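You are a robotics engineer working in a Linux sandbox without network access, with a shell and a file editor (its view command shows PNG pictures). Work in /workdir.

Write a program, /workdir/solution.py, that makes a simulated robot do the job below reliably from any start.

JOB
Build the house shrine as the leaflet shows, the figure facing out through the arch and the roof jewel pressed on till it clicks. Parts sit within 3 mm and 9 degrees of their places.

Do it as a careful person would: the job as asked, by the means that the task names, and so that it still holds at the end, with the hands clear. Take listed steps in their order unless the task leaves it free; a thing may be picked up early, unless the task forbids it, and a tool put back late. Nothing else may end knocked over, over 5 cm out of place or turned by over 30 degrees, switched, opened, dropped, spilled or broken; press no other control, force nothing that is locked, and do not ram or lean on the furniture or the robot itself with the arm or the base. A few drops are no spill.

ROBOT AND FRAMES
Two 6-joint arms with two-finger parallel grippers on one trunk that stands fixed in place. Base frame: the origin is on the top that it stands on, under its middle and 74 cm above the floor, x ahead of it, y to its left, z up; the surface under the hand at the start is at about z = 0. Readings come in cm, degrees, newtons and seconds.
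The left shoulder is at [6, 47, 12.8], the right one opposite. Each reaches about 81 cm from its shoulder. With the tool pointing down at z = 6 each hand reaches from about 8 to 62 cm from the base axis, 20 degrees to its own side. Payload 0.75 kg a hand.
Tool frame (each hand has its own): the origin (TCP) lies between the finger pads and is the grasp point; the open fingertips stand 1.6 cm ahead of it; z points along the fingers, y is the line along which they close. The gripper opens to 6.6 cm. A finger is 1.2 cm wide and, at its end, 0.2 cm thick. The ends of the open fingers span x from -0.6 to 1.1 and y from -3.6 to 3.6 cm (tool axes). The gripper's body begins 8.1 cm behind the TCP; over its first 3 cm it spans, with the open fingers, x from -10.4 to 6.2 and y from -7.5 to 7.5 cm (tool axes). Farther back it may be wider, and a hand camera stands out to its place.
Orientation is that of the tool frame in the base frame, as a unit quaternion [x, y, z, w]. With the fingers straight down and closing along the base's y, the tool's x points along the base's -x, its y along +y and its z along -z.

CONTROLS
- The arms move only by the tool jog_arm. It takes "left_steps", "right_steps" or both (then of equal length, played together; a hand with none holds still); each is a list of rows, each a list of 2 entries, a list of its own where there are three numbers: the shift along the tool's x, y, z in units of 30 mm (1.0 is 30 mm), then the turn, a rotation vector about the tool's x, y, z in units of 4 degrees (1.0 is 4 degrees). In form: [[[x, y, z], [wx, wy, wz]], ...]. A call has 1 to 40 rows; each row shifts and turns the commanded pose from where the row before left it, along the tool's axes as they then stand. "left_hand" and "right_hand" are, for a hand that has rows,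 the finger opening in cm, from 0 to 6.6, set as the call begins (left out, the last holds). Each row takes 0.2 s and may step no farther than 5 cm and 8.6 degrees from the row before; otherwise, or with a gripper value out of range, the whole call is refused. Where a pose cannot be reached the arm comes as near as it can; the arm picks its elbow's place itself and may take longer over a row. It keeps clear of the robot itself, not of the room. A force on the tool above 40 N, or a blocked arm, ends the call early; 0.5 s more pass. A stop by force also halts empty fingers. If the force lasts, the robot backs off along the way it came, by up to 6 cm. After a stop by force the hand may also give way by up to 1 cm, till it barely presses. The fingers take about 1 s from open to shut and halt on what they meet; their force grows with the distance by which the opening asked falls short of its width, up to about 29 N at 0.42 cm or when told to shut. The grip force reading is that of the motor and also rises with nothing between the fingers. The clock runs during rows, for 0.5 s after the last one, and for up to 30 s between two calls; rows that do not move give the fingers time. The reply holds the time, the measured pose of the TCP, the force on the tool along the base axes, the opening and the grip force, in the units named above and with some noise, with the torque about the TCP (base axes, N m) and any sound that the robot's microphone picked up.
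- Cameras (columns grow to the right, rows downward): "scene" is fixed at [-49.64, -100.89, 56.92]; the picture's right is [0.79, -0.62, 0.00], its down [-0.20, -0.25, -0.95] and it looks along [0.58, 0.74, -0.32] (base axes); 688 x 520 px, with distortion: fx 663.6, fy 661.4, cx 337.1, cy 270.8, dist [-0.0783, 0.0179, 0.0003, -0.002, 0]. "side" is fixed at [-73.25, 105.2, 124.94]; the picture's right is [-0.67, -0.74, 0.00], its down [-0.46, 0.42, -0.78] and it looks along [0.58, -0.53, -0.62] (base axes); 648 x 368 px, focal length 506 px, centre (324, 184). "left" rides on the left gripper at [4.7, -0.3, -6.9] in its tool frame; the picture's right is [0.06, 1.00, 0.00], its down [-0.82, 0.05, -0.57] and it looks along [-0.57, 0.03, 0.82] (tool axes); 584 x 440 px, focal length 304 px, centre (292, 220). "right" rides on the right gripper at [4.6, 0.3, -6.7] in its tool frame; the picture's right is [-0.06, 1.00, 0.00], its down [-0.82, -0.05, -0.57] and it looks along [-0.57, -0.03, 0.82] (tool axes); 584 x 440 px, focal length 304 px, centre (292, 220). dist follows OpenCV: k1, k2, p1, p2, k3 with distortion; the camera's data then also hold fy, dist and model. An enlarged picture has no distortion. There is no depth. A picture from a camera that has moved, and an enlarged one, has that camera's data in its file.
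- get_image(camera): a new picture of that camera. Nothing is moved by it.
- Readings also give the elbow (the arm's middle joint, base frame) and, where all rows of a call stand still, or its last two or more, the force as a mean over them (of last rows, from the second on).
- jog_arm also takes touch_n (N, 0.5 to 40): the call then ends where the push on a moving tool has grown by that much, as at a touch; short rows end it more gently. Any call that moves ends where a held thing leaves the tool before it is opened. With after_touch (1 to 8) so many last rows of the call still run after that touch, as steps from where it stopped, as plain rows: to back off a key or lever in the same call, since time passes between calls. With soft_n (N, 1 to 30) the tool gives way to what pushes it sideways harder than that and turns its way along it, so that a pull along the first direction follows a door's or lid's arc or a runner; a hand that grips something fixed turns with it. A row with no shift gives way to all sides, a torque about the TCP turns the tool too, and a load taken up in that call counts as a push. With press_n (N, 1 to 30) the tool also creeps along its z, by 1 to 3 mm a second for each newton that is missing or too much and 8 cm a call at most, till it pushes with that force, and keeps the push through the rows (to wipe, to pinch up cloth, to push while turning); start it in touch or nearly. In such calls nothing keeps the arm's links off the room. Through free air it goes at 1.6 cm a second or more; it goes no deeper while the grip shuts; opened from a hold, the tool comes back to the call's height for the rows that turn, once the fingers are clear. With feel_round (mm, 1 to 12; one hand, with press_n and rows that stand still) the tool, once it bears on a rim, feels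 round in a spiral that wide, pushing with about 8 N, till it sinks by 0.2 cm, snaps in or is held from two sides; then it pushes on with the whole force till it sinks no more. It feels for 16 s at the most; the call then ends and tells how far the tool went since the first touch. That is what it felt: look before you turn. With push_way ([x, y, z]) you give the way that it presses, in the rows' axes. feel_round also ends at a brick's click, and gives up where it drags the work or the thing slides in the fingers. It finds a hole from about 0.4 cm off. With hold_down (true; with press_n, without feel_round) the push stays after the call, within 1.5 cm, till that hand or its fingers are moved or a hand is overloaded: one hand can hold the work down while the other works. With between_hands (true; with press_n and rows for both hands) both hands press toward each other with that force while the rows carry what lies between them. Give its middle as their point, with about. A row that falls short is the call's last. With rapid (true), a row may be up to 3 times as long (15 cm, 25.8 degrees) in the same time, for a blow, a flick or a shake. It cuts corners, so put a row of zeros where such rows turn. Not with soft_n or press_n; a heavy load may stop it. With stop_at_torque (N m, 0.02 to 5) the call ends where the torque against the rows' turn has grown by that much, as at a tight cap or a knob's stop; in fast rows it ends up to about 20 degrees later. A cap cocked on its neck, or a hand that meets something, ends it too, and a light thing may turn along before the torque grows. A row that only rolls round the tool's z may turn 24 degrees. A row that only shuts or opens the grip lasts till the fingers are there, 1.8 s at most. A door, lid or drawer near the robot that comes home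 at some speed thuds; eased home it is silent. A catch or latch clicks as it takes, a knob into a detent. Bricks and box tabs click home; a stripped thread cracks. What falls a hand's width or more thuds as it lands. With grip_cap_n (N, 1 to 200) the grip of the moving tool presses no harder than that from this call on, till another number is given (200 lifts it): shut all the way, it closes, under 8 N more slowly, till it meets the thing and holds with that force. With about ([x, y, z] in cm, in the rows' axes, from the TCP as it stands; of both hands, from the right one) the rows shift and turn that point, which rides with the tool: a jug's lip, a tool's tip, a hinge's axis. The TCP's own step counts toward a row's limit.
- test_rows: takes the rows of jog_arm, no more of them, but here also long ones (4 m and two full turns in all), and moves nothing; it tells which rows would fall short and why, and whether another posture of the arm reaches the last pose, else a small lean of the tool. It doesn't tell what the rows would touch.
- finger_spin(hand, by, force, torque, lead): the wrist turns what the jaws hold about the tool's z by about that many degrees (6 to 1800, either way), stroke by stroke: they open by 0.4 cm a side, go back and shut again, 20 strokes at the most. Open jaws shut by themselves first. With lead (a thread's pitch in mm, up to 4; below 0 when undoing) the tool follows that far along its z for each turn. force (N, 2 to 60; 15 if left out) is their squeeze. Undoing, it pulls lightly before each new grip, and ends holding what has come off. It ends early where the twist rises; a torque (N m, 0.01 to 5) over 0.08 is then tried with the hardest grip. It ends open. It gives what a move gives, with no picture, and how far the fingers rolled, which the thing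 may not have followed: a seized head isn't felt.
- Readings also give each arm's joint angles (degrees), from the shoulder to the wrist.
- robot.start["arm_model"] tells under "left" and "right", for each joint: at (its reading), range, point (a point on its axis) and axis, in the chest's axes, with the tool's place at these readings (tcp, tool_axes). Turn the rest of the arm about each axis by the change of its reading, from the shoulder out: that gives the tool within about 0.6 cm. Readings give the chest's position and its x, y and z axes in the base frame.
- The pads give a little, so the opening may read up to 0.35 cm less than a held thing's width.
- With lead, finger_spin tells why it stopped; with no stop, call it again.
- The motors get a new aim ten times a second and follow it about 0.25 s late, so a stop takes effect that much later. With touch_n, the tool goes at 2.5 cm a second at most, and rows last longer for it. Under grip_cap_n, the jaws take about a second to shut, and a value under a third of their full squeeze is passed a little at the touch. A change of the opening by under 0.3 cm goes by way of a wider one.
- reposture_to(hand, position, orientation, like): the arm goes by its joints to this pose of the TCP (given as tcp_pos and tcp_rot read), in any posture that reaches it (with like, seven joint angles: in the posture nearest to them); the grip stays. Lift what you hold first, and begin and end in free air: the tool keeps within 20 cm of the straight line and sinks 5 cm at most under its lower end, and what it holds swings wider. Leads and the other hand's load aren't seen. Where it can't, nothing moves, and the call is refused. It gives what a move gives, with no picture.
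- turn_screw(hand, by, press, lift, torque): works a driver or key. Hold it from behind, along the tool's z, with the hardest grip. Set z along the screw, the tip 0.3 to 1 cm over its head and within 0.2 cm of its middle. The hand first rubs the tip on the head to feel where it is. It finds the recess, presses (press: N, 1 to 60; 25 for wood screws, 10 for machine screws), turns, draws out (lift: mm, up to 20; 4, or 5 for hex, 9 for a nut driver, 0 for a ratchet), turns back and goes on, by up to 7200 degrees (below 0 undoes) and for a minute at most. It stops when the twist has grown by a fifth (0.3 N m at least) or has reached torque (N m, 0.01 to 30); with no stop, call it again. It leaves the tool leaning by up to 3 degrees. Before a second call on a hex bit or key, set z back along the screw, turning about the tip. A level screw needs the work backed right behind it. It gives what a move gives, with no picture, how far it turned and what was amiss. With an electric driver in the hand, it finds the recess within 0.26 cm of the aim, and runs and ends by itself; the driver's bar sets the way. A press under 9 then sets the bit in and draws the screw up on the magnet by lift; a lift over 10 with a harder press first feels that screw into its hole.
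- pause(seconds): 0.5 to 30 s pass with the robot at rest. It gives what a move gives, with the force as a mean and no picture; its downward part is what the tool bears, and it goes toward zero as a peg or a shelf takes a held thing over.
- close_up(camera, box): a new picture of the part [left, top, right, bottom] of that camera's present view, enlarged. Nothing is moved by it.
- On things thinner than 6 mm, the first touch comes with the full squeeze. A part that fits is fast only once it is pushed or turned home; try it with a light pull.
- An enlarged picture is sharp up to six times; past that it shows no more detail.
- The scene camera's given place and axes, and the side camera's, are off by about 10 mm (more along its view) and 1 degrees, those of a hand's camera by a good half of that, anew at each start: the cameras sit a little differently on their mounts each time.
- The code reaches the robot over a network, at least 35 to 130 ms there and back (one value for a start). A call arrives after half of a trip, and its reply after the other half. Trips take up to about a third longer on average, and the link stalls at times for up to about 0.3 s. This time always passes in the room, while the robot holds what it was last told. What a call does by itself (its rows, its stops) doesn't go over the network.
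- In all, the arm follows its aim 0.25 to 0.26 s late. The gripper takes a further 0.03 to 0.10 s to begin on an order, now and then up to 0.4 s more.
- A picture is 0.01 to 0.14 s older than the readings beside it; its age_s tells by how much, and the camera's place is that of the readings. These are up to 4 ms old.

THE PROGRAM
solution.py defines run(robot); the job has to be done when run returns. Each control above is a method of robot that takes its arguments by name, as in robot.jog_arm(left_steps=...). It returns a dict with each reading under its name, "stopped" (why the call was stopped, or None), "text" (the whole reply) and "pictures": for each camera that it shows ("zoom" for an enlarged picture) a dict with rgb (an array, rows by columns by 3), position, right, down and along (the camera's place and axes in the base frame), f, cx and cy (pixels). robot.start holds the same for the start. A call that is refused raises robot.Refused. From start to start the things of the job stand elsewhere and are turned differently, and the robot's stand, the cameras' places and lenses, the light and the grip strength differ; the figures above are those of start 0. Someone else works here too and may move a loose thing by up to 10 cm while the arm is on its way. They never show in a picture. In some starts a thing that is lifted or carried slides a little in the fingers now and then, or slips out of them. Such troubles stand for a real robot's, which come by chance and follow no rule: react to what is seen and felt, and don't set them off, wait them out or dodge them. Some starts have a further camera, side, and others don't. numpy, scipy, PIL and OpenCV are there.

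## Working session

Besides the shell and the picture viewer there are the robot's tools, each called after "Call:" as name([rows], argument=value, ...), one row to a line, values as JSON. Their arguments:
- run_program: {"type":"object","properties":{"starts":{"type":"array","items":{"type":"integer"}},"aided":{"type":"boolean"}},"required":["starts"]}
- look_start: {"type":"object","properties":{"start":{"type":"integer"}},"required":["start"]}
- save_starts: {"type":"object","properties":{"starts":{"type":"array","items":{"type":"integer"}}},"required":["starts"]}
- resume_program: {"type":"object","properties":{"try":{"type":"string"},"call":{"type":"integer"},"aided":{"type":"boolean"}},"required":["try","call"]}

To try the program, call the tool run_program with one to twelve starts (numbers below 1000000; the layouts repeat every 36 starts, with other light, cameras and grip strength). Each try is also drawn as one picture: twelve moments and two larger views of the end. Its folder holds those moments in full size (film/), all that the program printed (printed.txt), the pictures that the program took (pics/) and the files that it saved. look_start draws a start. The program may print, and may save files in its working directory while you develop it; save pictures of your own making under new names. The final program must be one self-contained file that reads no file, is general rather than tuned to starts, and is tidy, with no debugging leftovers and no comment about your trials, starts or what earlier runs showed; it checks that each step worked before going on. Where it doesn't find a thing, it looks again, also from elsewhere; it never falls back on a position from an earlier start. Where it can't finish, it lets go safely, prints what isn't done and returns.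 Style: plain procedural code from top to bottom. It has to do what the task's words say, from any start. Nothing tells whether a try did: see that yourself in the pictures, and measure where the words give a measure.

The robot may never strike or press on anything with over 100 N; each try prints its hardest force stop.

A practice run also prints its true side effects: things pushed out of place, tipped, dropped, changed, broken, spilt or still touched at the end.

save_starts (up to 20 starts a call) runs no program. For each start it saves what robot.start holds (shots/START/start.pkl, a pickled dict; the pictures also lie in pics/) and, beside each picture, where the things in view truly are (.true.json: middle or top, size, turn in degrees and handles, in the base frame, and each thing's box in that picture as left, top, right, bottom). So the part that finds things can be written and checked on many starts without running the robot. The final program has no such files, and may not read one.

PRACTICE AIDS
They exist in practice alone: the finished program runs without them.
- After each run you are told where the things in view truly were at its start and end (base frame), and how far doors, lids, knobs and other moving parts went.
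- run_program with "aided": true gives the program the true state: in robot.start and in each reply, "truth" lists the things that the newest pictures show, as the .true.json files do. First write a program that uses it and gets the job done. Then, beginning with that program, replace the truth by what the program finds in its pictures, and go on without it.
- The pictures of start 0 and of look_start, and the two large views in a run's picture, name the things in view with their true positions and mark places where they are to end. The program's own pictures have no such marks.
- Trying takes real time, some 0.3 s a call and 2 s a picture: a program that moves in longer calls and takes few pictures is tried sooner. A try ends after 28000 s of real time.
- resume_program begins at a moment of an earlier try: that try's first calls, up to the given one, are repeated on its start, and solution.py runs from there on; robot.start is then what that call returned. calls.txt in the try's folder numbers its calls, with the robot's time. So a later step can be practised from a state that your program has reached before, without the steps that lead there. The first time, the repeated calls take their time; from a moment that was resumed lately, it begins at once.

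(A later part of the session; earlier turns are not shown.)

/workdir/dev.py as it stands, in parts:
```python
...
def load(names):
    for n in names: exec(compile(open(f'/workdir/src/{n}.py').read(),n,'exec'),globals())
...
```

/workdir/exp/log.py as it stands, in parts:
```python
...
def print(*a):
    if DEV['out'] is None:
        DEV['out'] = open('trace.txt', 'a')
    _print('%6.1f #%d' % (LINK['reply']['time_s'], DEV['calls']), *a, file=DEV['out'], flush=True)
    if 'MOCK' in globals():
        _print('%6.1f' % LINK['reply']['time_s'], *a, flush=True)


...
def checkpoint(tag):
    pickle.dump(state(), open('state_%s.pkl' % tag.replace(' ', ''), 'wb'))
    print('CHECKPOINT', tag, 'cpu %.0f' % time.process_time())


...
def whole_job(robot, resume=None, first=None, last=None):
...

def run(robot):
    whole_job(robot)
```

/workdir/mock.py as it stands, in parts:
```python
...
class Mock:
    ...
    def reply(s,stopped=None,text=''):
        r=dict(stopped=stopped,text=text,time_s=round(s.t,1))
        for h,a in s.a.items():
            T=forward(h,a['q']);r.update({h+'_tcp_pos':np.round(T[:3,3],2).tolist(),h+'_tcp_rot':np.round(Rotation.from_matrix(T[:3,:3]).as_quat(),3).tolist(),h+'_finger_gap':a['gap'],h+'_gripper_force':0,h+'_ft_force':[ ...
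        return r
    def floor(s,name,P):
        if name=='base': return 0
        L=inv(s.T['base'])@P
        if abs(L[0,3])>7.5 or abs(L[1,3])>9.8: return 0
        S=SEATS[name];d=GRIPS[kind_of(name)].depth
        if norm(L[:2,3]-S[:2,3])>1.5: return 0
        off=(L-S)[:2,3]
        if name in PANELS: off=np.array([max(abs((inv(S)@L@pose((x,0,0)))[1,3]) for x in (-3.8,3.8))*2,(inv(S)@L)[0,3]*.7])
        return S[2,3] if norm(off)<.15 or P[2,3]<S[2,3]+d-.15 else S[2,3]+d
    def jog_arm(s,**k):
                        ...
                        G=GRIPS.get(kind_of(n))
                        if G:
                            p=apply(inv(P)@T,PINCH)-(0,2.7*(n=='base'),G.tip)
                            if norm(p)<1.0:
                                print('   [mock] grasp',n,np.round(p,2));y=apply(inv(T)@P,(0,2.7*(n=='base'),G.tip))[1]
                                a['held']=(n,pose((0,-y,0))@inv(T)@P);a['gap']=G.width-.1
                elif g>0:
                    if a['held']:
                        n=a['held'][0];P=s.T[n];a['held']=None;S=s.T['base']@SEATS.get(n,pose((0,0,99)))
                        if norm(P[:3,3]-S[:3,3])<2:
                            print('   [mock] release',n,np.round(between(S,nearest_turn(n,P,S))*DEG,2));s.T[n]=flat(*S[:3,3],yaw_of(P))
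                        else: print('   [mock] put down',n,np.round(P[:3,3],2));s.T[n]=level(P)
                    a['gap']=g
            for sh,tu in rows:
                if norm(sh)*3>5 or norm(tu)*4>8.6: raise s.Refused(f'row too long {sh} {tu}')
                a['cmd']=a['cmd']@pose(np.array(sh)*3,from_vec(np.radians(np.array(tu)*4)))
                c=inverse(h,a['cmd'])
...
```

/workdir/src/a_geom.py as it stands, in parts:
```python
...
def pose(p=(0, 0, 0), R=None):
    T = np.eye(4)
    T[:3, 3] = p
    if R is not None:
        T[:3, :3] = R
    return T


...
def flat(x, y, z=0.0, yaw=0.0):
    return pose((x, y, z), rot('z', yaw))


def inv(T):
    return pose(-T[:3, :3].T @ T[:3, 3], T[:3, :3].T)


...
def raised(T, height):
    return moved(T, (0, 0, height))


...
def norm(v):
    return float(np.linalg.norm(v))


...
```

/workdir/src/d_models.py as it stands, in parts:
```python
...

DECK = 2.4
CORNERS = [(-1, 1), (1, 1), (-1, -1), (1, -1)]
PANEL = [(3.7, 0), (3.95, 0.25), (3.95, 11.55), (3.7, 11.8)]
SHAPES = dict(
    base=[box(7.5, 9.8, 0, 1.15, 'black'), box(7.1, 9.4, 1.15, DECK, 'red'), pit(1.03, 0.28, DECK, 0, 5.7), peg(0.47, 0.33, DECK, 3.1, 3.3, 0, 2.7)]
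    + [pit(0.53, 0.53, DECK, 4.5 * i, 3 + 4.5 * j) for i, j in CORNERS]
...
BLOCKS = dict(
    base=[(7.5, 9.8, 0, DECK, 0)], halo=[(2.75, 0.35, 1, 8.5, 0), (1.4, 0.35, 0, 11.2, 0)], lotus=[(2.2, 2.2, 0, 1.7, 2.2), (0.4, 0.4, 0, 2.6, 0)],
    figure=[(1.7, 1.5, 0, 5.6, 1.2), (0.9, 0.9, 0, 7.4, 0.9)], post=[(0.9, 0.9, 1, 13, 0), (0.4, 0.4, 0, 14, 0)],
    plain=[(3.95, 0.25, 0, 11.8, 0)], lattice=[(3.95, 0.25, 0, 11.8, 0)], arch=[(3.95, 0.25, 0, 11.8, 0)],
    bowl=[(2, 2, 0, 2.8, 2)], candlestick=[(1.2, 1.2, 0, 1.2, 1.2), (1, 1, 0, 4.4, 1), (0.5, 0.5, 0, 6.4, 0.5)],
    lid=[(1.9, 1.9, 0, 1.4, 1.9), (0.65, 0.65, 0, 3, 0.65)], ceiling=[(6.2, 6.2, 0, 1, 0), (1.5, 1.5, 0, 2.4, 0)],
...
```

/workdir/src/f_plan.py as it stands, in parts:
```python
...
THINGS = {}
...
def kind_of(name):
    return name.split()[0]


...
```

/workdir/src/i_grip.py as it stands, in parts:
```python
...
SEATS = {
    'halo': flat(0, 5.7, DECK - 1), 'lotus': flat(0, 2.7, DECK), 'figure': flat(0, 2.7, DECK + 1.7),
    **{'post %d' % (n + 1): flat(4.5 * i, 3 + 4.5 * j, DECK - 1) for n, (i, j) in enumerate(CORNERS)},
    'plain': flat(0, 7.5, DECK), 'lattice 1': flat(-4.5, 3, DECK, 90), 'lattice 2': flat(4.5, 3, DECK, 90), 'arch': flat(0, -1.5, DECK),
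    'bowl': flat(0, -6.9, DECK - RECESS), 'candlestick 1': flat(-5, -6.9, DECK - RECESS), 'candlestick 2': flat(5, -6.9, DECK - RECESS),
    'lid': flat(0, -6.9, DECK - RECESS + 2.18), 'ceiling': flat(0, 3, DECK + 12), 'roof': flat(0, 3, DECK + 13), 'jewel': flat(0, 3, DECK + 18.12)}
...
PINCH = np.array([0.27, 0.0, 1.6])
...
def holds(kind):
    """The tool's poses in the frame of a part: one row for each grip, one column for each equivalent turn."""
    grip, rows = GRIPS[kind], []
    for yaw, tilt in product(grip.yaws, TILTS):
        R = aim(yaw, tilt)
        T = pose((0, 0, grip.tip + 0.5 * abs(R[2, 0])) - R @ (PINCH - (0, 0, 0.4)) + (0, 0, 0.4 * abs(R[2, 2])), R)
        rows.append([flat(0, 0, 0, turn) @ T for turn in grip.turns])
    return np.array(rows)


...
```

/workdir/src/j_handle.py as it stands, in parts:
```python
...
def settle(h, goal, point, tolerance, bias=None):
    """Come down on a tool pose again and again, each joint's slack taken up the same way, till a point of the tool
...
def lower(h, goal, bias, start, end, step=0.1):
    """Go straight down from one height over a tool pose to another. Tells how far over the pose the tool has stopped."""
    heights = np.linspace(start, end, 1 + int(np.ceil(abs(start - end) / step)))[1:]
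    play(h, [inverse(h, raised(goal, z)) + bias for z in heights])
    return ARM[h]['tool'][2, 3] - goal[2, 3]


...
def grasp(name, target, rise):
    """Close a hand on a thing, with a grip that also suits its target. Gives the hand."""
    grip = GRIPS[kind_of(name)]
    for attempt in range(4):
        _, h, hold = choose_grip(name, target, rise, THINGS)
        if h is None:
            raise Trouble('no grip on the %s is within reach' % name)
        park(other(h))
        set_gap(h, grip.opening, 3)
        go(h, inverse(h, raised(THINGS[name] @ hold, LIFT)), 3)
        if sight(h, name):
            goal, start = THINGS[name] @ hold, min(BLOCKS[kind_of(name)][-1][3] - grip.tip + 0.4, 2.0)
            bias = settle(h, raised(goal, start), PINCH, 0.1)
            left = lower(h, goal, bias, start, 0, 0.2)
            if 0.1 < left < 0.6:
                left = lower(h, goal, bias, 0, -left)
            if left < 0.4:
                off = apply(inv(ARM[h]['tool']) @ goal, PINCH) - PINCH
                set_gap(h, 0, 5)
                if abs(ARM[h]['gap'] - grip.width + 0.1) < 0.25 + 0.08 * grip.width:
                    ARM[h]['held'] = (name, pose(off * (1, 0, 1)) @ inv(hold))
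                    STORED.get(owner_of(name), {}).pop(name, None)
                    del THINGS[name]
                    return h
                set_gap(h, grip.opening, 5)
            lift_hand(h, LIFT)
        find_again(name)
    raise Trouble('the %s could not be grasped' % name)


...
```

```bash
cd /workdir; python - <<'E'
p='/workdir/src/i_grip.py';s=open(p).read()
s=s.replace("T = pose((0, 0, grip.tip + 0.5 * abs(R[2, 0])) - R @ (PINCH - (0, 0, 0.4)) + (0, 0, 0.4 * abs(R[2, 2])), R)",
"T = pose((0, PEG * (kind == 'base'), grip.tip + 0.5 * abs(R[2, 0]) + 0.4 * abs(R[2, 2])) - R @ (PINCH - (0, 0, 0.4)), R)")
s=s.replace("flat(0, 2.7, ","flat(0, PEG, ")
open(p,'w').write(s)
p='/workdir/src/d_models.py';s=open(p).read()
s=s.replace("DECK = 2.4\n","DECK, PEG = 2.4, 2.7\n").replace("3.3, 0, 2.7)","3.3, 0, PEG)")
open(p,'w').write(s)
p='/workdir/src/j_handle.py';s=open(p).read()
s=s.replace("""            goal, start = THINGS[name] @ hold, min(BLOCKS[kind_of(name)][-1][3] - grip.tip + 0.4, 2.0)
            bias = settle(h, raised(goal, start), PINCH, 0.1)
            left = lower(h, goal, bias, start, 0, 0.2)""","""            goal = THINGS[name] @ hold
            bias = settle(h, raised(goal, 1.6), PINCH, 0.1)
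            left = lower(h, goal, bias, 1.6, 0, 0.2)""")
open(p,'w').write(s)
p='/workdir/exp/log.py';s=open(p).read()
s=s.replace("    print('CHECKPOINT'","    if 'MOCK' in globals():\n        pickle.dump(MOCK.__dict__, open('mock_%s.pkl' % tag.replace(' ', ''), 'wb'))\n    print('CHECKPOINT'")
s=s.replace("def run(robot):\n    whole_job(robot)\n","""def run(robot):
    tag = os.environ.get('FROM')
    if tag:
        MOCK.__dict__.update(pickle.load(open('mock_%s.pkl' % tag.replace(' ', ''), 'rb')))
        MOCK.cpu = 0
        MOCK.start.update(MOCK.reply())
        order = ['survey', 'site'] + list(SEATS)
        whole_job(robot, 'state_%s.pkl' % tag.replace(' ', ''), None if tag == 'survey' else order[order.index(tag) + 1], os.environ.get('TO'))
    else:
        whole_job(robot)
""")
open(p,'w').write(s)
E
(time python mock.py 2 exp/log.py) > /tmp/m2.txt 2>&1 & (time python mock.py 5 exp/log.py) > /tmp/m5.txt 2>&1; wait; cut -c1-200 /tmp/m2.txt | sed -n '/CHECKPOINT survey/,$p' | head -120; tail -12 /tmp/m5.txt | cut -c1-220
```

```text
 196.2 CHECKPOINT survey cpu 100
 196.2 site [35.65  2.59] -85 -> [28. -3.] -73 ['bowl']
 214.0   sight 1 bowl right True share 1.00 suits 0.90 [ 0.05  0.08 -0.02 -0.03  0.01 -0.  ]
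 215.8   settle 1 [ 0.05 -0.01 -0.06 -0.16 -0.08  0.01] bias [-0.18  0.4   0.5  -0.2  -0.35  0.25] q [ 64.  17. 102.   0.  60. -56.]
 218.4   lower 1.60 -> 0.00: 0.06 [ 0.02 -0.02 -0.13 -0.04  0.  ] [0, 0, 0]
   [mock] grasp bowl [ 0.02 -0.01  0.07]
 220.0   grasped bowl right gap 3.9 0 tilt 0
 226.8   settle 1 [-0.02 -0.04 -0.06 -0.17  0.17  0.13] bias [-0.18  0.4   0.5   0.2  -0.35  0.25] q [ 70.  -6. 136.  -0.  50. -50.]
 230.0   lower 0.80 -> -0.25: 0.03 [-0.03 -0.06 -0.19  0.11  0.16] [0, 0, 0]
   [mock] put down bowl [ 15.02 -23.    -0.  ]
 234.4   sight 2 bowl right True share 1.00 suits 0.90 [-0.   -0.01  0.02 -0.03  0.02 -0.  ]
 242.8   sight 3 base left True share 0.97 suits 0.90 [ 0.   -0.03 -0.02 -0.02  0.06  0.02]
 246.6   settle 2 [ 0.03  0.01  0.08  0.1  -0.06  0.13] bias [-0.23  0.41  0.77  0.15 -0.49 -0.19] q [ 51.  36.  70.   8.  64. -36.]
 249.2   lower 1.60 -> 0.00: 0.08 [0.   0.02 0.27 0.1  0.  ] [0, 0, 0]
   [mock] grasp base [ 0.1  -0.02  0.17]
 250.8   grasped base left gap 0.84 0 tilt 12
   [mock] put down base [28.15 -2.98  0.01]
 267.0   examined base [27.92 -3.1  -0.08] -72.4 2 share 0.80 suits 0.64
 267.0 CHECKPOINT site cpu 125
 267.0 ===== halo
 276.6   sight 4 halo right True share 0.97 suits 0.89 [ 0.09  0.1   0.02  0.21  0.01 -0.02]
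 278.4   settle 1 [-0.08 -0.04  0.02 -0.09  0.27 -0.08] bias [-0.18  0.4   0.5  -0.2  -0.35  0.25] q [ 24. -22. 133.  -6.  58.  27.]
 281.0   lower 1.60 -> 0.00: 0.05 [-0.12 -0.05 -0.15  0.48 -0.12] [0, 0, 0]
   [mock] grasp halo [0.16 0.02 0.16]
 282.6   grasped halo right gap 0.4 0 tilt 12
 302.0   gauge 5 halo +++ share 0.92 suits 0.85 moved [-0.04 -0.15  0.07 -0.15 -0.51 -0.06] off [ 0.15 -0.04  3.37  0.51 -0.29 -0.06] sd [0.2  0.22 0.21]
 305.8   settle 2 [-0.04 -0.01  0.08 -0.06  0.11  0.02] bias [-0.22  0.41  0.93  0.17 -0.56 -0.22] q [ 55.  32.  64.  10.  77. -54.]
 305.8   gauge 6 halo ++ share 0.90 suits 0.83 moved [-0.    0.    0.01  0.07 -0.02  0.  ] off [-0.    0.04  1.33  0.16  0.09 -0.02] sd [0.27 0.32 0.27]
 309.8   lower 1.40 -> -0.10: 0.01 [-0.08 -0.04 -0.22  0.18  0.01] [0, 0, 0]
 309.8   gauge 7 halo ++ share 0.90 suits 0.86 moved [ 0.   -0.02 -0.01 -0.09 -0.01 -0.14] off [-0.    0.08  0.01  0.22  0.06 -0.16] sd [0.29 0.35 0.26]
   [mock] release halo [ 0.07  0.04  0.    0.17 -0.22 -0.01]
 314.2   gauge 8 halo ++ share 0.90 suits 0.90 moved [ 0.01 -0.    0.01  0.02  0.01 -0.16] off [ 0.    0.01  0.01 -0.01  0.02 -0.16] sd [0.34 0.43 0.29]
 320.2 CHECKPOINT halo cpu 139
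 320.2 ===== lotus
 328.0   sight 9 lotus right True share 0.92 suits 0.92 [ 0.04  0.06 -0.01 -0.01 -0.02 -0.23]
 329.8   settle 1 [-0.02  0.06  0.01 -0.18  0.19  0.27] bias [-0.18  0.4   0.5  -0.2  -0.35  0.25] q [ 66. -17. 152. -30.  54. 121.]
 332.4   lower 1.60 -> 0.00: -0.01 [-0.04  0.05 -0.12  0.15  0.27] [0, 0, 0]
   [mock] grasp lotus [-0.   -0.22  0.21]
 334.0   grasped lotus right gap 4.25 0 tilt 24
 350.2   gauge 10 lotus +++ share 0.91 suits 0.86 moved [-0.14 -0.2   0.03 -0.1  -0.35  0.01] off [ 0.14 -1.18  3.05  0.15 -0.19 -0.06] sd [0.14 0.14 0.12]
 354.0   settle 2 [ 0.04 -0.03  0.01 -0.19  0.03  0.01] bias [-0.11  0.41  0.69 -0.14 -0.49  0.28] q [ 66.  23.  94. -18.  44.  45.]
 354.0   gauge 11 lotus ++ share 0.88 suits 0.79 moved [ 0.    0.    0.01 -0.03  0.12 -0.04] off [-0.04 -0.02  1.3  -0.04  0.18 -0.06] sd [0.2  0.18 0.14]
 357.8   lower 1.30 -> -0.10: 0.02 [-0.01 -0.03 -0.23  0.09 -0.02] [0, 0, 0]
 357.8   gauge 12 lotus ++ share 0.89 suits 0.89 moved [-0.   -0.   -0.    0.02 -0.02 -0.04] off [-0.02  0.02  0.01  0.18  0.21 -0.02] sd [0.18 0.16 0.12]
   [mock] release lotus [ 0.    0.01 -0.    0.18 -0.09  0.13]
 362.2   gauge 13 lotus ++ share 0.89 suits 0.92 moved [ 0.01 -0.   -0.    0.02  0.05  0.02] off [ 0.    0.01 -0.   -0.04  0.04  0.02] sd [0.17 0.17 0.14]
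 366.2 CHECKPOINT lotus cpu 156
 366.2 ===== figure
 375.2   sight 14 figure right True share 0.96 suits 0.87 [ 0.06  0.04 -0.04 -0.22  0.03  0.41]
 379.0   settle 2 [-0.01  0.01  0.   -0.15  0.06  0.01] bias [-0.12  0.41  0.9  -0.23 -0.58  0.19] q [  79.   23.   88.   -0.   68. -122.]
 381.6   lower 1.60 -> 0.00: -0.03 [-0.    0.03 -0.16  0.01  0.01] [0, 0, 0]
   [mock] grasp figure [0.03 0.04 0.  ]
 383.2   grasped figure right gap 2.8 0 tilt 0
 398.4   gauge 15 figure +++ share 0.92 suits 0.85 moved [-0.17 -0.18  0.02  0.16  0.08 -0.19] off [ 0.18 -1.2   3.06 -0.05 -0.01 -0.25] sd [0.13 0.15 0.15]
 400.2   settle 1 [-0.04  0.01 -0.08 -0.08  0.02  0.18] bias [-0.18  0.4   0.5  -0.2  -0.35  0.25] q [  61.   33.   65.   -0.   82. -136.]
 400.2   gauge 16 figure ++ share 0.92 suits 0.74 moved [-0.    0.    0.01 -0.02 -0.06  0.  ] off [ 0.02  0.03  1.38  0.09  0.03 -0.22] sd [0.22 0.17 0.14]
 404.0   lower 1.30 -> -0.10: 0.00 [-0.06  0.03 -0.07  0.06  0.23] [0, 0, 0]
 404.0   gauge 17 figure ++ share 0.93 suits 0.78 moved [ 0.    0.    0.01 -0.    0.01 -0.02] off [ 0.05  0.05  0.01  0.07  0.05 -0.25] sd [0.39 0.2  0.13]
   [mock] release figure [ 0.07 -0.03  0.01  0.   -0.08 -0.22]
 408.4   gauge 18 figure ++ share 0.97 suits 0.80 moved [-0.    0.    0.    0.03  0.06 -0.24] off [-0.   -0.    0.   -0.05  0.05 -0.24] sd [0.17 0.15 0.14]
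 413.6 CHECKPOINT figure cpu 170
 413.6 ===== post 1
 424.2   sight 19 post 1 left True share 0.96 suits 0.87 [ 0.02  0.01 -0.01 -0.04 -0.01 -0.08]
 428.0   settle 2 [ 0.   -0.02 -0.04  0.14  0.13  0.06] bias [-0.27  0.41  0.73  0.15 -0.35 -0.26] q [ 49.  -3. 108.   7.  64. -32.]
 430.6   lower 1.60 -> 0.00: 0.05 [-0.   -0.01  0.15  0.13  0.03] [0, 0, 0]
   [mock] grasp post 4 [ 0.05 -0.    0.15]
 432.2   grasped post 1 left gap 1.7 0 tilt 12
 447.6   gauge 20 post 1 +++ share 0.93 suits 0.83 moved [-0.12 -0.01  0.01  0.18  0.07  0.41] off [-0.95  0.34  3.31 -0.02  0.14  0.49] sd [0.17 0.16 0.24]
 455.4   settle 4 [ 0.   -0.04  0.03  0.02  0.01 -0.04] bias [-0.26  0.41  0.83  0.22 -0.5  -0.13] q [ 56.  24.  71.   4.  73. -17.]
 455.4   gauge 21 post 1 ++ share 0.95 suits 0.79 moved [ 0.   -0.01 -0.   -0.03  0.01 -0.05] off [-0.03  0.01  1.37 -0.01 -0.04 -0.01] sd [0.19 0.2  0.27]
 459.4   lower 1.40 -> -0.10: -0.18 [-0.03 -0.03  0.05  0.   -0.02] [0, 0, 0]
 459.4   gauge 22 post 1 ++ share 0.94 suits 0.84 moved [-0.01  0.02 -0.    0.07  0.    0.09] off [-0.04  0.03 -0.18  0.01  0.02  0.1 ] sd [0.32 0.4  0.3 ]
   [mock] put down post 4 [33.98  3.61  1.22]
 463.8   gauge 23 post 1 ++ share 0.64 suits 0.38 moved [ 0.03  0.03 -0.18 -0.16 -0.11  0.03] off [-0.02  0.04 -0.18  0.06 -0.18  0.03] sd [0.35 0.43 0.52]
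 469.6 CHECKPOINT post 1 cpu 182
 469.6 ===== post 2
 473.8   sight 24 post 2 left True share 0.95 suits 0.89 [ 0.   -0.01 -0.   -0.   -0.03  0.03]
 475.6   settle 1 [-0.   -0.03 -0.11  0.22  0.21  0.04] bias [-0.18  0.4   0.5   0.2  -0.35 -0.25] q [ 39. -16. 125.  19.  54. -49.]
 478.2   lower 1.60 -> 0.00: 0.08 [ 0.   -0.04  0.1   0.18  0.01] [0, 0, 0]
   [mock] grasp post 3 [ 0.11 -0.01  0.28]
 479.8   grasped post 2 left gap 1.7 0 tilt 24
 494.6   gauge 25 post 2 +++ share 0.91 suits 0.83 moved [-0.09  0.03  0.02  0.22  0.24  0.42] off [ 0.82  0.33  3.09 -0.23  0.37  0.46] sd [0.18 0.23 0.31]
 500.4   settle 3 [-0.01  0.04 -0.02  0.08  0.04 -0.08] bias [-0.18 -0.4   0.66  0.2  -0.37 -0.16] q [ 58.  35.  55.   7.  66. -17.]
 500.4   gauge 26 post 2 ++ share 0.89 suits 0.86 moved [ 0.01 -0.01  0.    0.02 -0.08  0.01] off [ 0.05  0.    1.42  0.1  -0.09  0.09] sd [0.22 0.24 0.33]
 504.4   lower 1.40 -> -0.10: 0.01 [ 0.   -0.03 -0.02  0.04 -0.  ] [0, 0, 0]
 504.4   gauge 27 post 2 ++ share 0.89 suits 0.84 moved [ 0.01 -0.03  0.   -0.13 -0.01  0.02] off [ 0.    0.    0.02  0.01 -0.12  0.03] sd [0.22 0.25 0.4 ]
   [mock] put down post 3 [36.65 -5.03  1.42]
 508.8   gauge 28 post 2 ++ share 0.58 suits 0.52 moved [0.   0.   0.   0.04 0.12 0.3 ] off [-0.    0.    0.   -0.1   0.08  0.3 ] sd [0.42 0.27 0.9 ]
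 512.0 CHECKPOINT post 2 cpu 195
 512.0 ===== post 3
 519.8   sight 29 post 3 left True share 0.95 suits 0.88 [ 0.02 -0.01  0.    0.08 -0.01  0.06]
 523.6   settle 2 [-0.03 -0.02  0.02  0.27  0.4   0.03] bias [-0.1   0.41  0.63 -0.19 -0.82  0.05] q [ 43. -12. 118.  -0.  74. 144.]
 526.2   lower 1.60 -> 0.00: -0.05 [ 0.   -0.04  0.19  0.32 -0.01] [0, 0, 0]
   [mock] grasp post 2 [-0.03  0.   -0.05]
 527.8   grasped post 3 left gap 1.7 0 tilt 0
 548.4   gauge 30 post 3 +++ share 0.78 suits 0.76 moved [-0.14 -0.15  0.02 -0.36  0.18  0.19] off [-0.39 -0.91  3.36 -0.19 -0.34  0.37] sd [0.18 0.22 0.26]
 554.2   settle 3 [-0.01  0.01 -0.04  0.57  0.27  0.06] bias [-0.15 -0.37  2.21  0.27 -1.68  0.21] q [ 68.  29.  62.  -0.  88. -95.]
 554.2   gauge 31 post 3 ++ share 0.78 suits 0.74 moved [-0.    0.   -0.    0.01  0.01  0.08] off [ 0.01  0.    1.43  0.09 -0.62  0.01] sd [0.28 0.24 0.25]
 558.2   lower 1.40 -> -0.10: 0.04 [-0.01  0.08  0.79  0.31 -0.04] [0, 0, 0]
 558.2   gauge 32 post 3 ++ share 0.79 suits 0.76 moved [-0.    0.    0.02  0.    0.02 -0.01] off [ 0.07 -0.01  0.06  0.03 -0.84  0.03] sd [0.34 0.28 0.25]
   [mock] put down post 2 [25.39  0.8   1.45]
 562.6   gauge 33 post 3 ++ share 0.57 suits 0.45 moved [-0.03 -0.1  -0.03 -1.33  1.8  -0.32] off [ 0.08 -0.06 -0.03 -2.12 -0.73 -0.32] sd [0.31 0.31 0.46]
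 565.6 CHECKPOINT post 3 cpu 212
 565.6 ===== post 4
 577.0   sight 34 post 4 left True share 0.95 suits 0.88 [ 0.02  0.01 -0.01  0.06 -0.05 -0.07]
 578.8   settle 1 [ 0.02 -0.07 -0.06  0.18  0.22 -0.05] bias [-0.18  0.4   0.5   0.2  -0.35  0.25] q [ 47.  -6. 114. -12.  92. 150.]
 581.4   lower 1.60 -> 0.00: 0.04 [-0.   -0.06  0.08  0.16 -0.08] [0, 0, 0]
   [mock] grasp post 1 [-0.2   0.03  0.24]
 583.0   grasped post 4 left gap 1.7 0 tilt 24
 604.2   gauge 35 post 4 +++ share 0.89 suits 0.83 moved [ 0.01 -0.08  0.01 -0.07 -0.16  0.12] off [ 0.71 -0.68  3.24  0.29 -0.17  0.21] sd [0.21 0.21 0.24]
 608.0   settle 2 [-0.    0.03 -0.01 -0.49 -0.23  0.04] bias [-0.21  0.37 -1.37  0.3   1.1  -0.05] q [67. 32. 60.  2. 65. -6.]
 608.0   gauge 36 post 4 ++ share 0.96 suits 0.85 moved [-0.02  0.03  0.01  0.12  0.05  0.06] off [-0.01 -0.01  1.42 -0.09  0.67  0.01] sd [0.22 0.23 0.22]
 612.0   lower 1.40 -> -0.10: 0.14 [-0.05  0.03 -0.39 -0.17 -0.05] [0, 0, 0]
 612.0   gauge 37 post 4 ++ share 0.96 suits 0.84 moved [ 0.   -0.01  0.   -0.04 -0.06 -0.05] off [ 0.06  0.04  0.14 -0.    0.36  0.  ] sd [0.2  0.24 0.21]
   [mock] put down post 1 [28.12 -7.76  1.52]
 616.4   gauge 38 post 4 ++ share 0.52 suits 0.49 moved [ 0.07 -0.03 -0.13 -0.04  0.04 -0.06] off [ 0.05  0.06 -0.13 -0.05 -0.03 -0.06] sd [0.49 0.35 0.44]
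 619.4 CHECKPOINT post 4 cpu 231
 619.4 ===== plain
 627.2   sight 39 plain right True share 0.95 suits 0.86 [ 0.04  0.03  0.02  0.08 -0.03 -0.08]
 629.0   settle 1 [ 0.04  0.05  0.   -0.04  0.11 -0.04] bias [-0.18  0.4   0.5  -0.2  -0.35  0.25] q [ 48. -29. 142. -37.  48.  70.]
    seat_part(name)
    ~~~~~~~~~^^^^^^
  File "/workdir/src/k_build.py", line 161, in seat_part
    raise Trouble('the %s does not go into its seat' % name)
Trouble: the plain does not go into its seat

built 7 947.2 cpu 307
sim 947.2000000000667 calls 472 pics 158 cpu 262.61317004699976 mock cpu 44.02946543400026

real	5m7.021s
user	5m4.343s
sys	0m2.365s
```

```bash
cd /workdir; python - <<'E'
p='/workdir/mock.py';s=open(p).read()
s=s.replace("    def floor(s,name,P):","""    def seat(s,name,P):
        L=inv(s.T['base'])@P
        return min([S for n,S in SEATS.items() if kind_of(n)==kind_of(name)],key=lambda S:norm((S-L)[:2,3]),default=pose((0,0,99)))
    def floor(s,name,P):""")
s=s.replace("S=SEATS[name];d=","S=s.seat(name,P);d=").replace("S=s.T['base']@SEATS.get(n,pose((0,0,99)))","S=s.T['base']@s.seat(n,P)")
open(p,'w').write(s)
E
(time FROM=figure python mock.py 2 exp/log.py) > /tmp/m2.txt 2>&1 & (time FROM=figure python -m cProfile -o /tmp/prof mock.py 5 exp/log.py) > /tmp/m5.txt 2>&1; wait; cut -c1-200 /tmp/m2.txt | sed -n '/===== plain/,$p' | grep -v "settle\|sight\|grasp" | head -100; tail -12 /tmp/m5.txt | cut -c1-220; grep -h "COLL\|UNREA" /tmp/m[25].txt
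```

```text
 619.2 ===== plain
 631.4   lower 1.60 -> 0.00: 0.01 [-0.03 -0.06 -0.3   0.17 -0.02] [0, 0, 0]
 652.4   gauge 22 plain +++ share 0.84 suits 0.76 moved [ 0.02 -0.08  0.11  0.28 -0.6  -0.09] off [ 0.04 -0.05 14.32  0.59  0.08 -0.13] sd [0.27 0.28 0.26]
 660.2   gauge 23 plain ++ share 0.81 suits 0.78 moved [-0.01 -0.   -0.01 -0.07  0.11 -0.1 ] off [-0.01 -0.   12.38 -0.23 -0.04 -0.12] sd [0.44 0.43 0.38]
 664.2   lower 12.40 -> 11.00: 10.88 [-0.    0.01  0.2  -0.16  0.14] [0, 0, 0]
 667.0   lower 11.00 -> 8.50: 8.41 [-0.02 -0.01  0.12 -0.09 -0.07] [0, 0, 0]
 669.8   lower 8.50 -> 6.00: 6.07 [-0.01  0.02  0.07 -0.09 -0.02] [0, 0, 0]
 672.6   lower 6.00 -> 3.50: 3.97 [-0.03 -0.01 -0.25  0.22 -0.02] [0, 0, 0]
 674.4   lower 3.50 -> 3.15: 3.74 [-0.06 -0.04 -0.34  0.28 -0.02] [0, 0, 0]
 677.0   lower 3.26 -> 1.00: 2.00 [-0.12 -0.11 -0.66  0.58  0.02] [0, 0, 0]
 678.8   lower 1.00 -> 0.65: 1.71 [-0.14 -0.14 -0.77  0.61  0.09] [0, 0, 0]
 689.8   gauge 24 plain +++ share 0.85 suits 0.78 moved [ 0.01  0.02 -0.    0.14 -0.07 -0.03] off [-0.    0.02 12.39 -0.03  0.01 -0.  ] sd [0.26 0.26 0.27]
 693.8   lower 12.40 -> 11.00: 10.91 [ 0.    0.04  0.25 -0.24  0.14] [0, 0, 0]
 696.6   lower 11.00 -> 8.50: 8.40 [ 0.01  0.04  0.19 -0.21  0.07] [0, 0, 0]
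 699.4   lower 8.50 -> 6.00: 6.03 [ 0.02  0.03  0.02 -0.13  0.05] [0, 0, 0]
 702.2   lower 6.00 -> 3.50: 3.96 [-0.11 -0.03 -0.33  0.37 -0.05] [0, 0, 0]
 704.0   lower 3.50 -> 3.15: 3.71 [-0.09 -0.03 -0.33  0.37 -0.07] [0, 0, 0]
 706.6   lower 3.29 -> 1.00: 1.96 [-0.11 -0.08 -0.64  0.63  0.12] [0, 0, 0]
 708.4   lower 1.00 -> 0.65: 1.63 [-0.13 -0.08 -0.65  0.62  0.09] [0, 0, 0]
 719.4   gauge 25 plain +++ share 0.84 suits 0.78 moved [-0.   -0.02  0.   -0.09 -0.03  0.04] off [ 0.03 -0.02 12.26 -0.28 -0.22 -0.2 ] sd [0.24 0.25 0.27]
 723.4   lower 12.40 -> 11.00: 11.02 [-0.02  0.04  0.15 -0.1   0.27] [0, 0, 0]
 726.2   lower 11.00 -> 8.50: 8.40 [-0.02  0.06  0.19 -0.12  0.11] [0, 0, 0]
 729.0   lower 8.50 -> 6.00: 5.99 [-0.01  0.04  0.08 -0.09 -0.02] [0, 0, 0]
 731.8   lower 6.00 -> 3.50: 3.88 [-0.06 -0.01 -0.29  0.27  0.09] [0, 0, 0]
 733.6   lower 3.50 -> 3.15: 3.65 [-0.1  -0.02 -0.32  0.42  0.11] [0, 0, 0]
 736.2   lower 3.35 -> 1.00: 1.88 [-0.09 -0.06 -0.62  0.57  0.1 ] [0, 0, 0]
 738.0   lower 1.00 -> 0.65: 1.55 [-0.1  -0.07 -0.62  0.56  0.08] [0, 0, 0]
 752.4   gauge 26 plain +++ share 0.83 suits 0.80 moved [-0.01  0.02  0.01  0.1   0.02  0.01] off [-0.03  0.03 12.57  0.07  0.09  0.02] sd [0.22 0.26 0.27]
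 756.4   lower 12.40 -> 11.00: 10.99 [-0.01  0.06  0.15 -0.16  0.1 ] [0, 0, 0]
 759.2   lower 11.00 -> 8.50: 8.59 [-0.09 -0.01 -0.05  0.1   0.02] [0, 0, 0]
 762.0   lower 8.50 -> 6.00: 6.21 [-0.07 -0.02 -0.1   0.1   0.07] [0, 0, 0]
 763.6   lower 6.00 -> 5.79: 5.98 [-0.04  0.02 -0.02  0.03  0.03] [0, 0, 0]
 766.4   lower 6.02 -> 3.50: 4.12 [-0.09 -0.04 -0.33  0.34  0.05] [0, 0, 0]
 768.2   lower 3.50 -> 3.15: 3.85 [-0.11 -0.06 -0.42  0.4   0.05] [0, 0, 0]
 770.8   lower 3.15 -> 1.00: 2.11 [-0.1  -0.06 -0.66  0.64  0.06] [0, 0, 0]
 772.6   lower 1.00 -> 0.65: 1.74 [-0.11 -0.07 -0.66  0.63  0.03] [0, 0, 0]
 784.8   gauge 27 plain +++ share 0.83 suits 0.79 moved [ 0.01 -0.01 -0.   -0.06  0.01  0.02] off [-0.01 -0.01 12.52 -0.07 -0.05 -0.05] sd [0.22 0.26 0.27]
 788.8   lower 12.40 -> 11.00: 11.19 [ 0.   -0.01  0.    0.03 -0.06] [0, 0, 0]
 790.2   lower 11.00 -> 10.81: 10.91 [-0.   -0.02  0.01 -0.02  0.06] [0, 0, 0]
 793.0   lower 11.09 -> 8.50: 8.56 [-0.01 -0.02  0.03 -0.06 -0.01] [0, 0, 0]
 795.8   lower 8.50 -> 6.00: 6.25 [ 0.01  0.    0.01  0.04 -0.02] [0, 0, 0]
 797.4   lower 6.00 -> 5.75: 6.00 [ 0.04  0.   -0.05 -0.05 -0.07] [0, 0, 0]
 800.2   lower 6.00 -> 3.50: 4.21 [-0.09 -0.08 -0.39  0.42  0.01] [0, 0, 0]
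 802.0   lower 3.50 -> 3.15: 3.93 [-0.06 -0.07 -0.39  0.42 -0.02] [0, 0, 0]
 804.6   lower 3.15 -> 1.00: 2.05 [-0.1  -0.14 -0.67  0.59 -0.1 ] [0, 0, 0]
 806.4   lower 1.00 -> 0.65: 1.77 [-0.11 -0.16 -0.75  0.61  0.05] [0, 0, 0]
 819.4   gauge 28 plain +++ share 0.84 suits 0.79 moved [-0.01  0.01  0.   -0.03  0.05 -0.07] off [ 0.01 -0.   12.2  -0.15 -0.22 -0.09] sd [0.26 0.25 0.25]
 823.4   lower 12.40 -> 11.00: 10.80 [-0.03  0.02  0.21 -0.01  0.06] [0, 0, 0]
 826.2   lower 11.00 -> 8.50: 8.35 [ 0.02  0.06  0.21 -0.08  0.04] [0, 0, 0]
 829.0   lower 8.50 -> 6.00: 5.92 [ 0.01  0.04  0.06  0.02 -0.04] [0, 0, 0]
 831.8   lower 6.00 -> 3.50: 3.87 [-0.03 -0.02 -0.25  0.33 -0.04] [0, 0, 0]
 833.6   lower 3.50 -> 3.15: 3.57 [-0.04 -0.01 -0.34  0.39 -0.04] [0, 0, 0]
 836.4   lower 3.43 -> 1.00: 1.86 [-0.1  -0.07 -0.67  0.69  0.  ] [0, 0, 0]
 838.2   lower 1.00 -> 0.65: 1.48 [-0.12 -0.1  -0.67  0.69 -0.03] [0, 0, 0]
 840.8   lower 0.65 -> -0.10: 0.86 [-0.14 -0.15 -0.76  0.7   0.1 ] [0, 0, 0]
 842.6   lower -0.10 -> -0.45: 0.36 [-0.12 -0.06 -0.59  0.7   0.15] [0, 0, 0]
 861.8   gauge 29 plain +++ share 0.93 suits 0.75 moved [ 0.01  0.01 -0.01  0.04 -0.02  0.06] off [-0.02  0.   12.4  -0.04 -0.05  0.1 ] sd [0.28 0.25 0.29]
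 865.8   lower 12.40 -> 11.00: 11.02 [ 0.04  0.03  0.09 -0.11  0.06] [0, 0, 0]
 868.6   lower 11.00 -> 8.50: 8.54 [-0.03 -0.05 -0.07  0.03 -0.12] [0, 0, 0]
 871.4   lower 8.50 -> 6.00: 6.08 [ 0.    0.04  0.12 -0.06  0.04] [0, 0, 0]
 874.2   lower 6.00 -> 3.50: 4.02 [-0.06 -0.04 -0.31  0.33 -0.02] [0, 0, 0]
 876.0   lower 3.50 -> 3.15: 3.76 [-0.07 -0.06 -0.4   0.39 -0.02] [0, 0, 0]
 878.6   lower 3.24 -> 1.00: 2.06 [-0.06 -0.08 -0.67  0.52  0.06] [0, 0, 0]
 880.4   lower 1.00 -> 0.65: 1.70 [-0.12 -0.12 -0.7   0.67  0.08] [0, 0, 0]
 893.2   gauge 30 plain +++ share 0.93 suits 0.77 moved [ 0.   -0.02  0.01 -0.09 -0.02 -0.02] off [ 0.03 -0.01 12.41 -0.05 -0.14 -0.  ] sd [0.24 0.24 0.3 ]
 897.2   lower 12.40 -> 11.00: 11.09 [-0.03  0.05  0.08  0.02  0.04] [0, 0, 0]
 900.0   lower 11.00 -> 8.50: 8.57 [-0.08 -0.01  0.02  0.05 -0.02] [0, 0, 0]
 902.8   lower 8.50 -> 6.00: 6.19 [-0.04 -0.02 -0.09  0.03  0.01] [0, 0, 0]
 904.2   lower 6.00 -> 5.81: 5.97 [-0.01  0.03  0.03 -0.05  0.05] [0, 0, 0]
 907.0   lower 6.03 -> 3.50: 4.09 [-0.11 -0.06 -0.38  0.37 -0.06] [0, 0, 0]
 908.8   lower 3.50 -> 3.15: 3.87 [-0.11 -0.09 -0.47  0.43 -0.05] [0, 0, 0]
 911.4   lower 3.15 -> 1.00: 2.12 [-0.11 -0.09 -0.68  0.65  0.04] [0, 0, 0]
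 913.2   lower 1.00 -> 0.65: 1.67 [-0.1  -0.06 -0.6   0.58 -0.02] [0, 0, 0]
 923.6   gauge 31 plain +++ share 0.82 suits 0.77 moved [-0.    0.03  0.01  0.11 -0.04 -0.03] off [-0.01  0.03 12.51  0.14  0.04  0.03] sd [0.22 0.25 0.24]
 927.6   lower 12.40 -> 11.00: 11.12 [-0.04 -0.   -0.03  0.06  0.07] [0, 0, 0]
 930.4   lower 11.00 -> 8.50: 8.66 [-0.01  0.03 -0.01  0.02 -0.02] [0, 0, 0]
 931.8   lower 8.50 -> 8.34: 8.47 [-0.01  0.03 -0.01  0.02 -0.04] [0, 0, 0]
 934.6   lower 8.53 -> 6.00: 6.20 [-0.03 -0.02 -0.09  0.04 -0.06] [0, 0, 0]
 936.2   lower 6.00 -> 5.80: 6.06 [-0.09 -0.05 -0.14  0.16  0.04] [0, 0, 0]
 939.0   lower 5.94 -> 3.50: 4.14 [-0.06 -0.06 -0.4   0.3   0.09] [0, 0, 0]
 940.8   lower 3.50 -> 3.15: 3.90 [-0.09 -0.08 -0.5   0.41 -0.06] [0, 0, 0]
 943.4   lower 3.15 -> 1.00: 2.17 [-0.13 -0.13 -0.79  0.69  0.07] [0, 0, 0]
 945.2   lower 1.00 -> 0.65: 1.74 [-0.14 -0.13 -0.71  0.62  0.01] [0, 0, 0]
 961.0   gauge 32 plain +++ share 0.83 suits 0.76 moved [-0.   -0.02 -0.   -0.04  0.03  0.01] off [ 0.   -0.01 12.37  0.01 -0.04  0.11] sd [0.22 0.25 0.22]
 965.0   lower 12.40 -> 11.00: 10.94 [-0.01  0.04  0.09 -0.03 -0.01] [0, 0, 0]
 967.8   lower 11.00 -> 8.50: 8.44 [-0.02  0.03  0.03 -0.05  0.08] [0, 0, 0]
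 970.6   lower 8.50 -> 6.00: 5.95 [-0.02  0.04  0.02  0.05  0.05] [0, 0, 0]
 973.4   lower 6.00 -> 3.50: 3.90 [-0.1  -0.02 -0.37  0.45  0.01] [0, 0, 0]
 975.2   lower 3.50 -> 3.15: 3.61 [-0.07  0.01 -0.37  0.44 -0.01] [0, 0, 0]
 977.8   lower 3.39 -> 1.00: 1.89 [-0.17 -0.09 -0.78  0.81  0.05] [0, 0, 0]
 979.6   lower 1.00 -> 0.65: 1.59 [-0.16 -0.1  -0.81  0.78  0.1 ] [0, 0, 0]
 982.4 Traceback (most recent call last):
  File "exp/log.py", line 155, in whole_job
    seat_part(name)
    ~~~~~~~~~^^^^^^
  File "/workdir/src/k_build.py", line 161, in seat_part
    raise Trouble('the %s does not go into its seat' % name)
Trouble: the plain does not go into its seat

Traceback (most recent call last):
  File "/workdir/src/k_build.py", line 161, in seat_part
    raise Trouble('the %s does not go into its seat' % name)
Trouble: the lattice 2 does not go into its seat

built 9 1096.6 cpu 199
sim 1096.6000000000906 calls 555 pics 179 cpu 163.54984518900005 mock cpu 35.75547819699994

real	3m13.710s
user	3m17.845s
sys	0m1.580s
```

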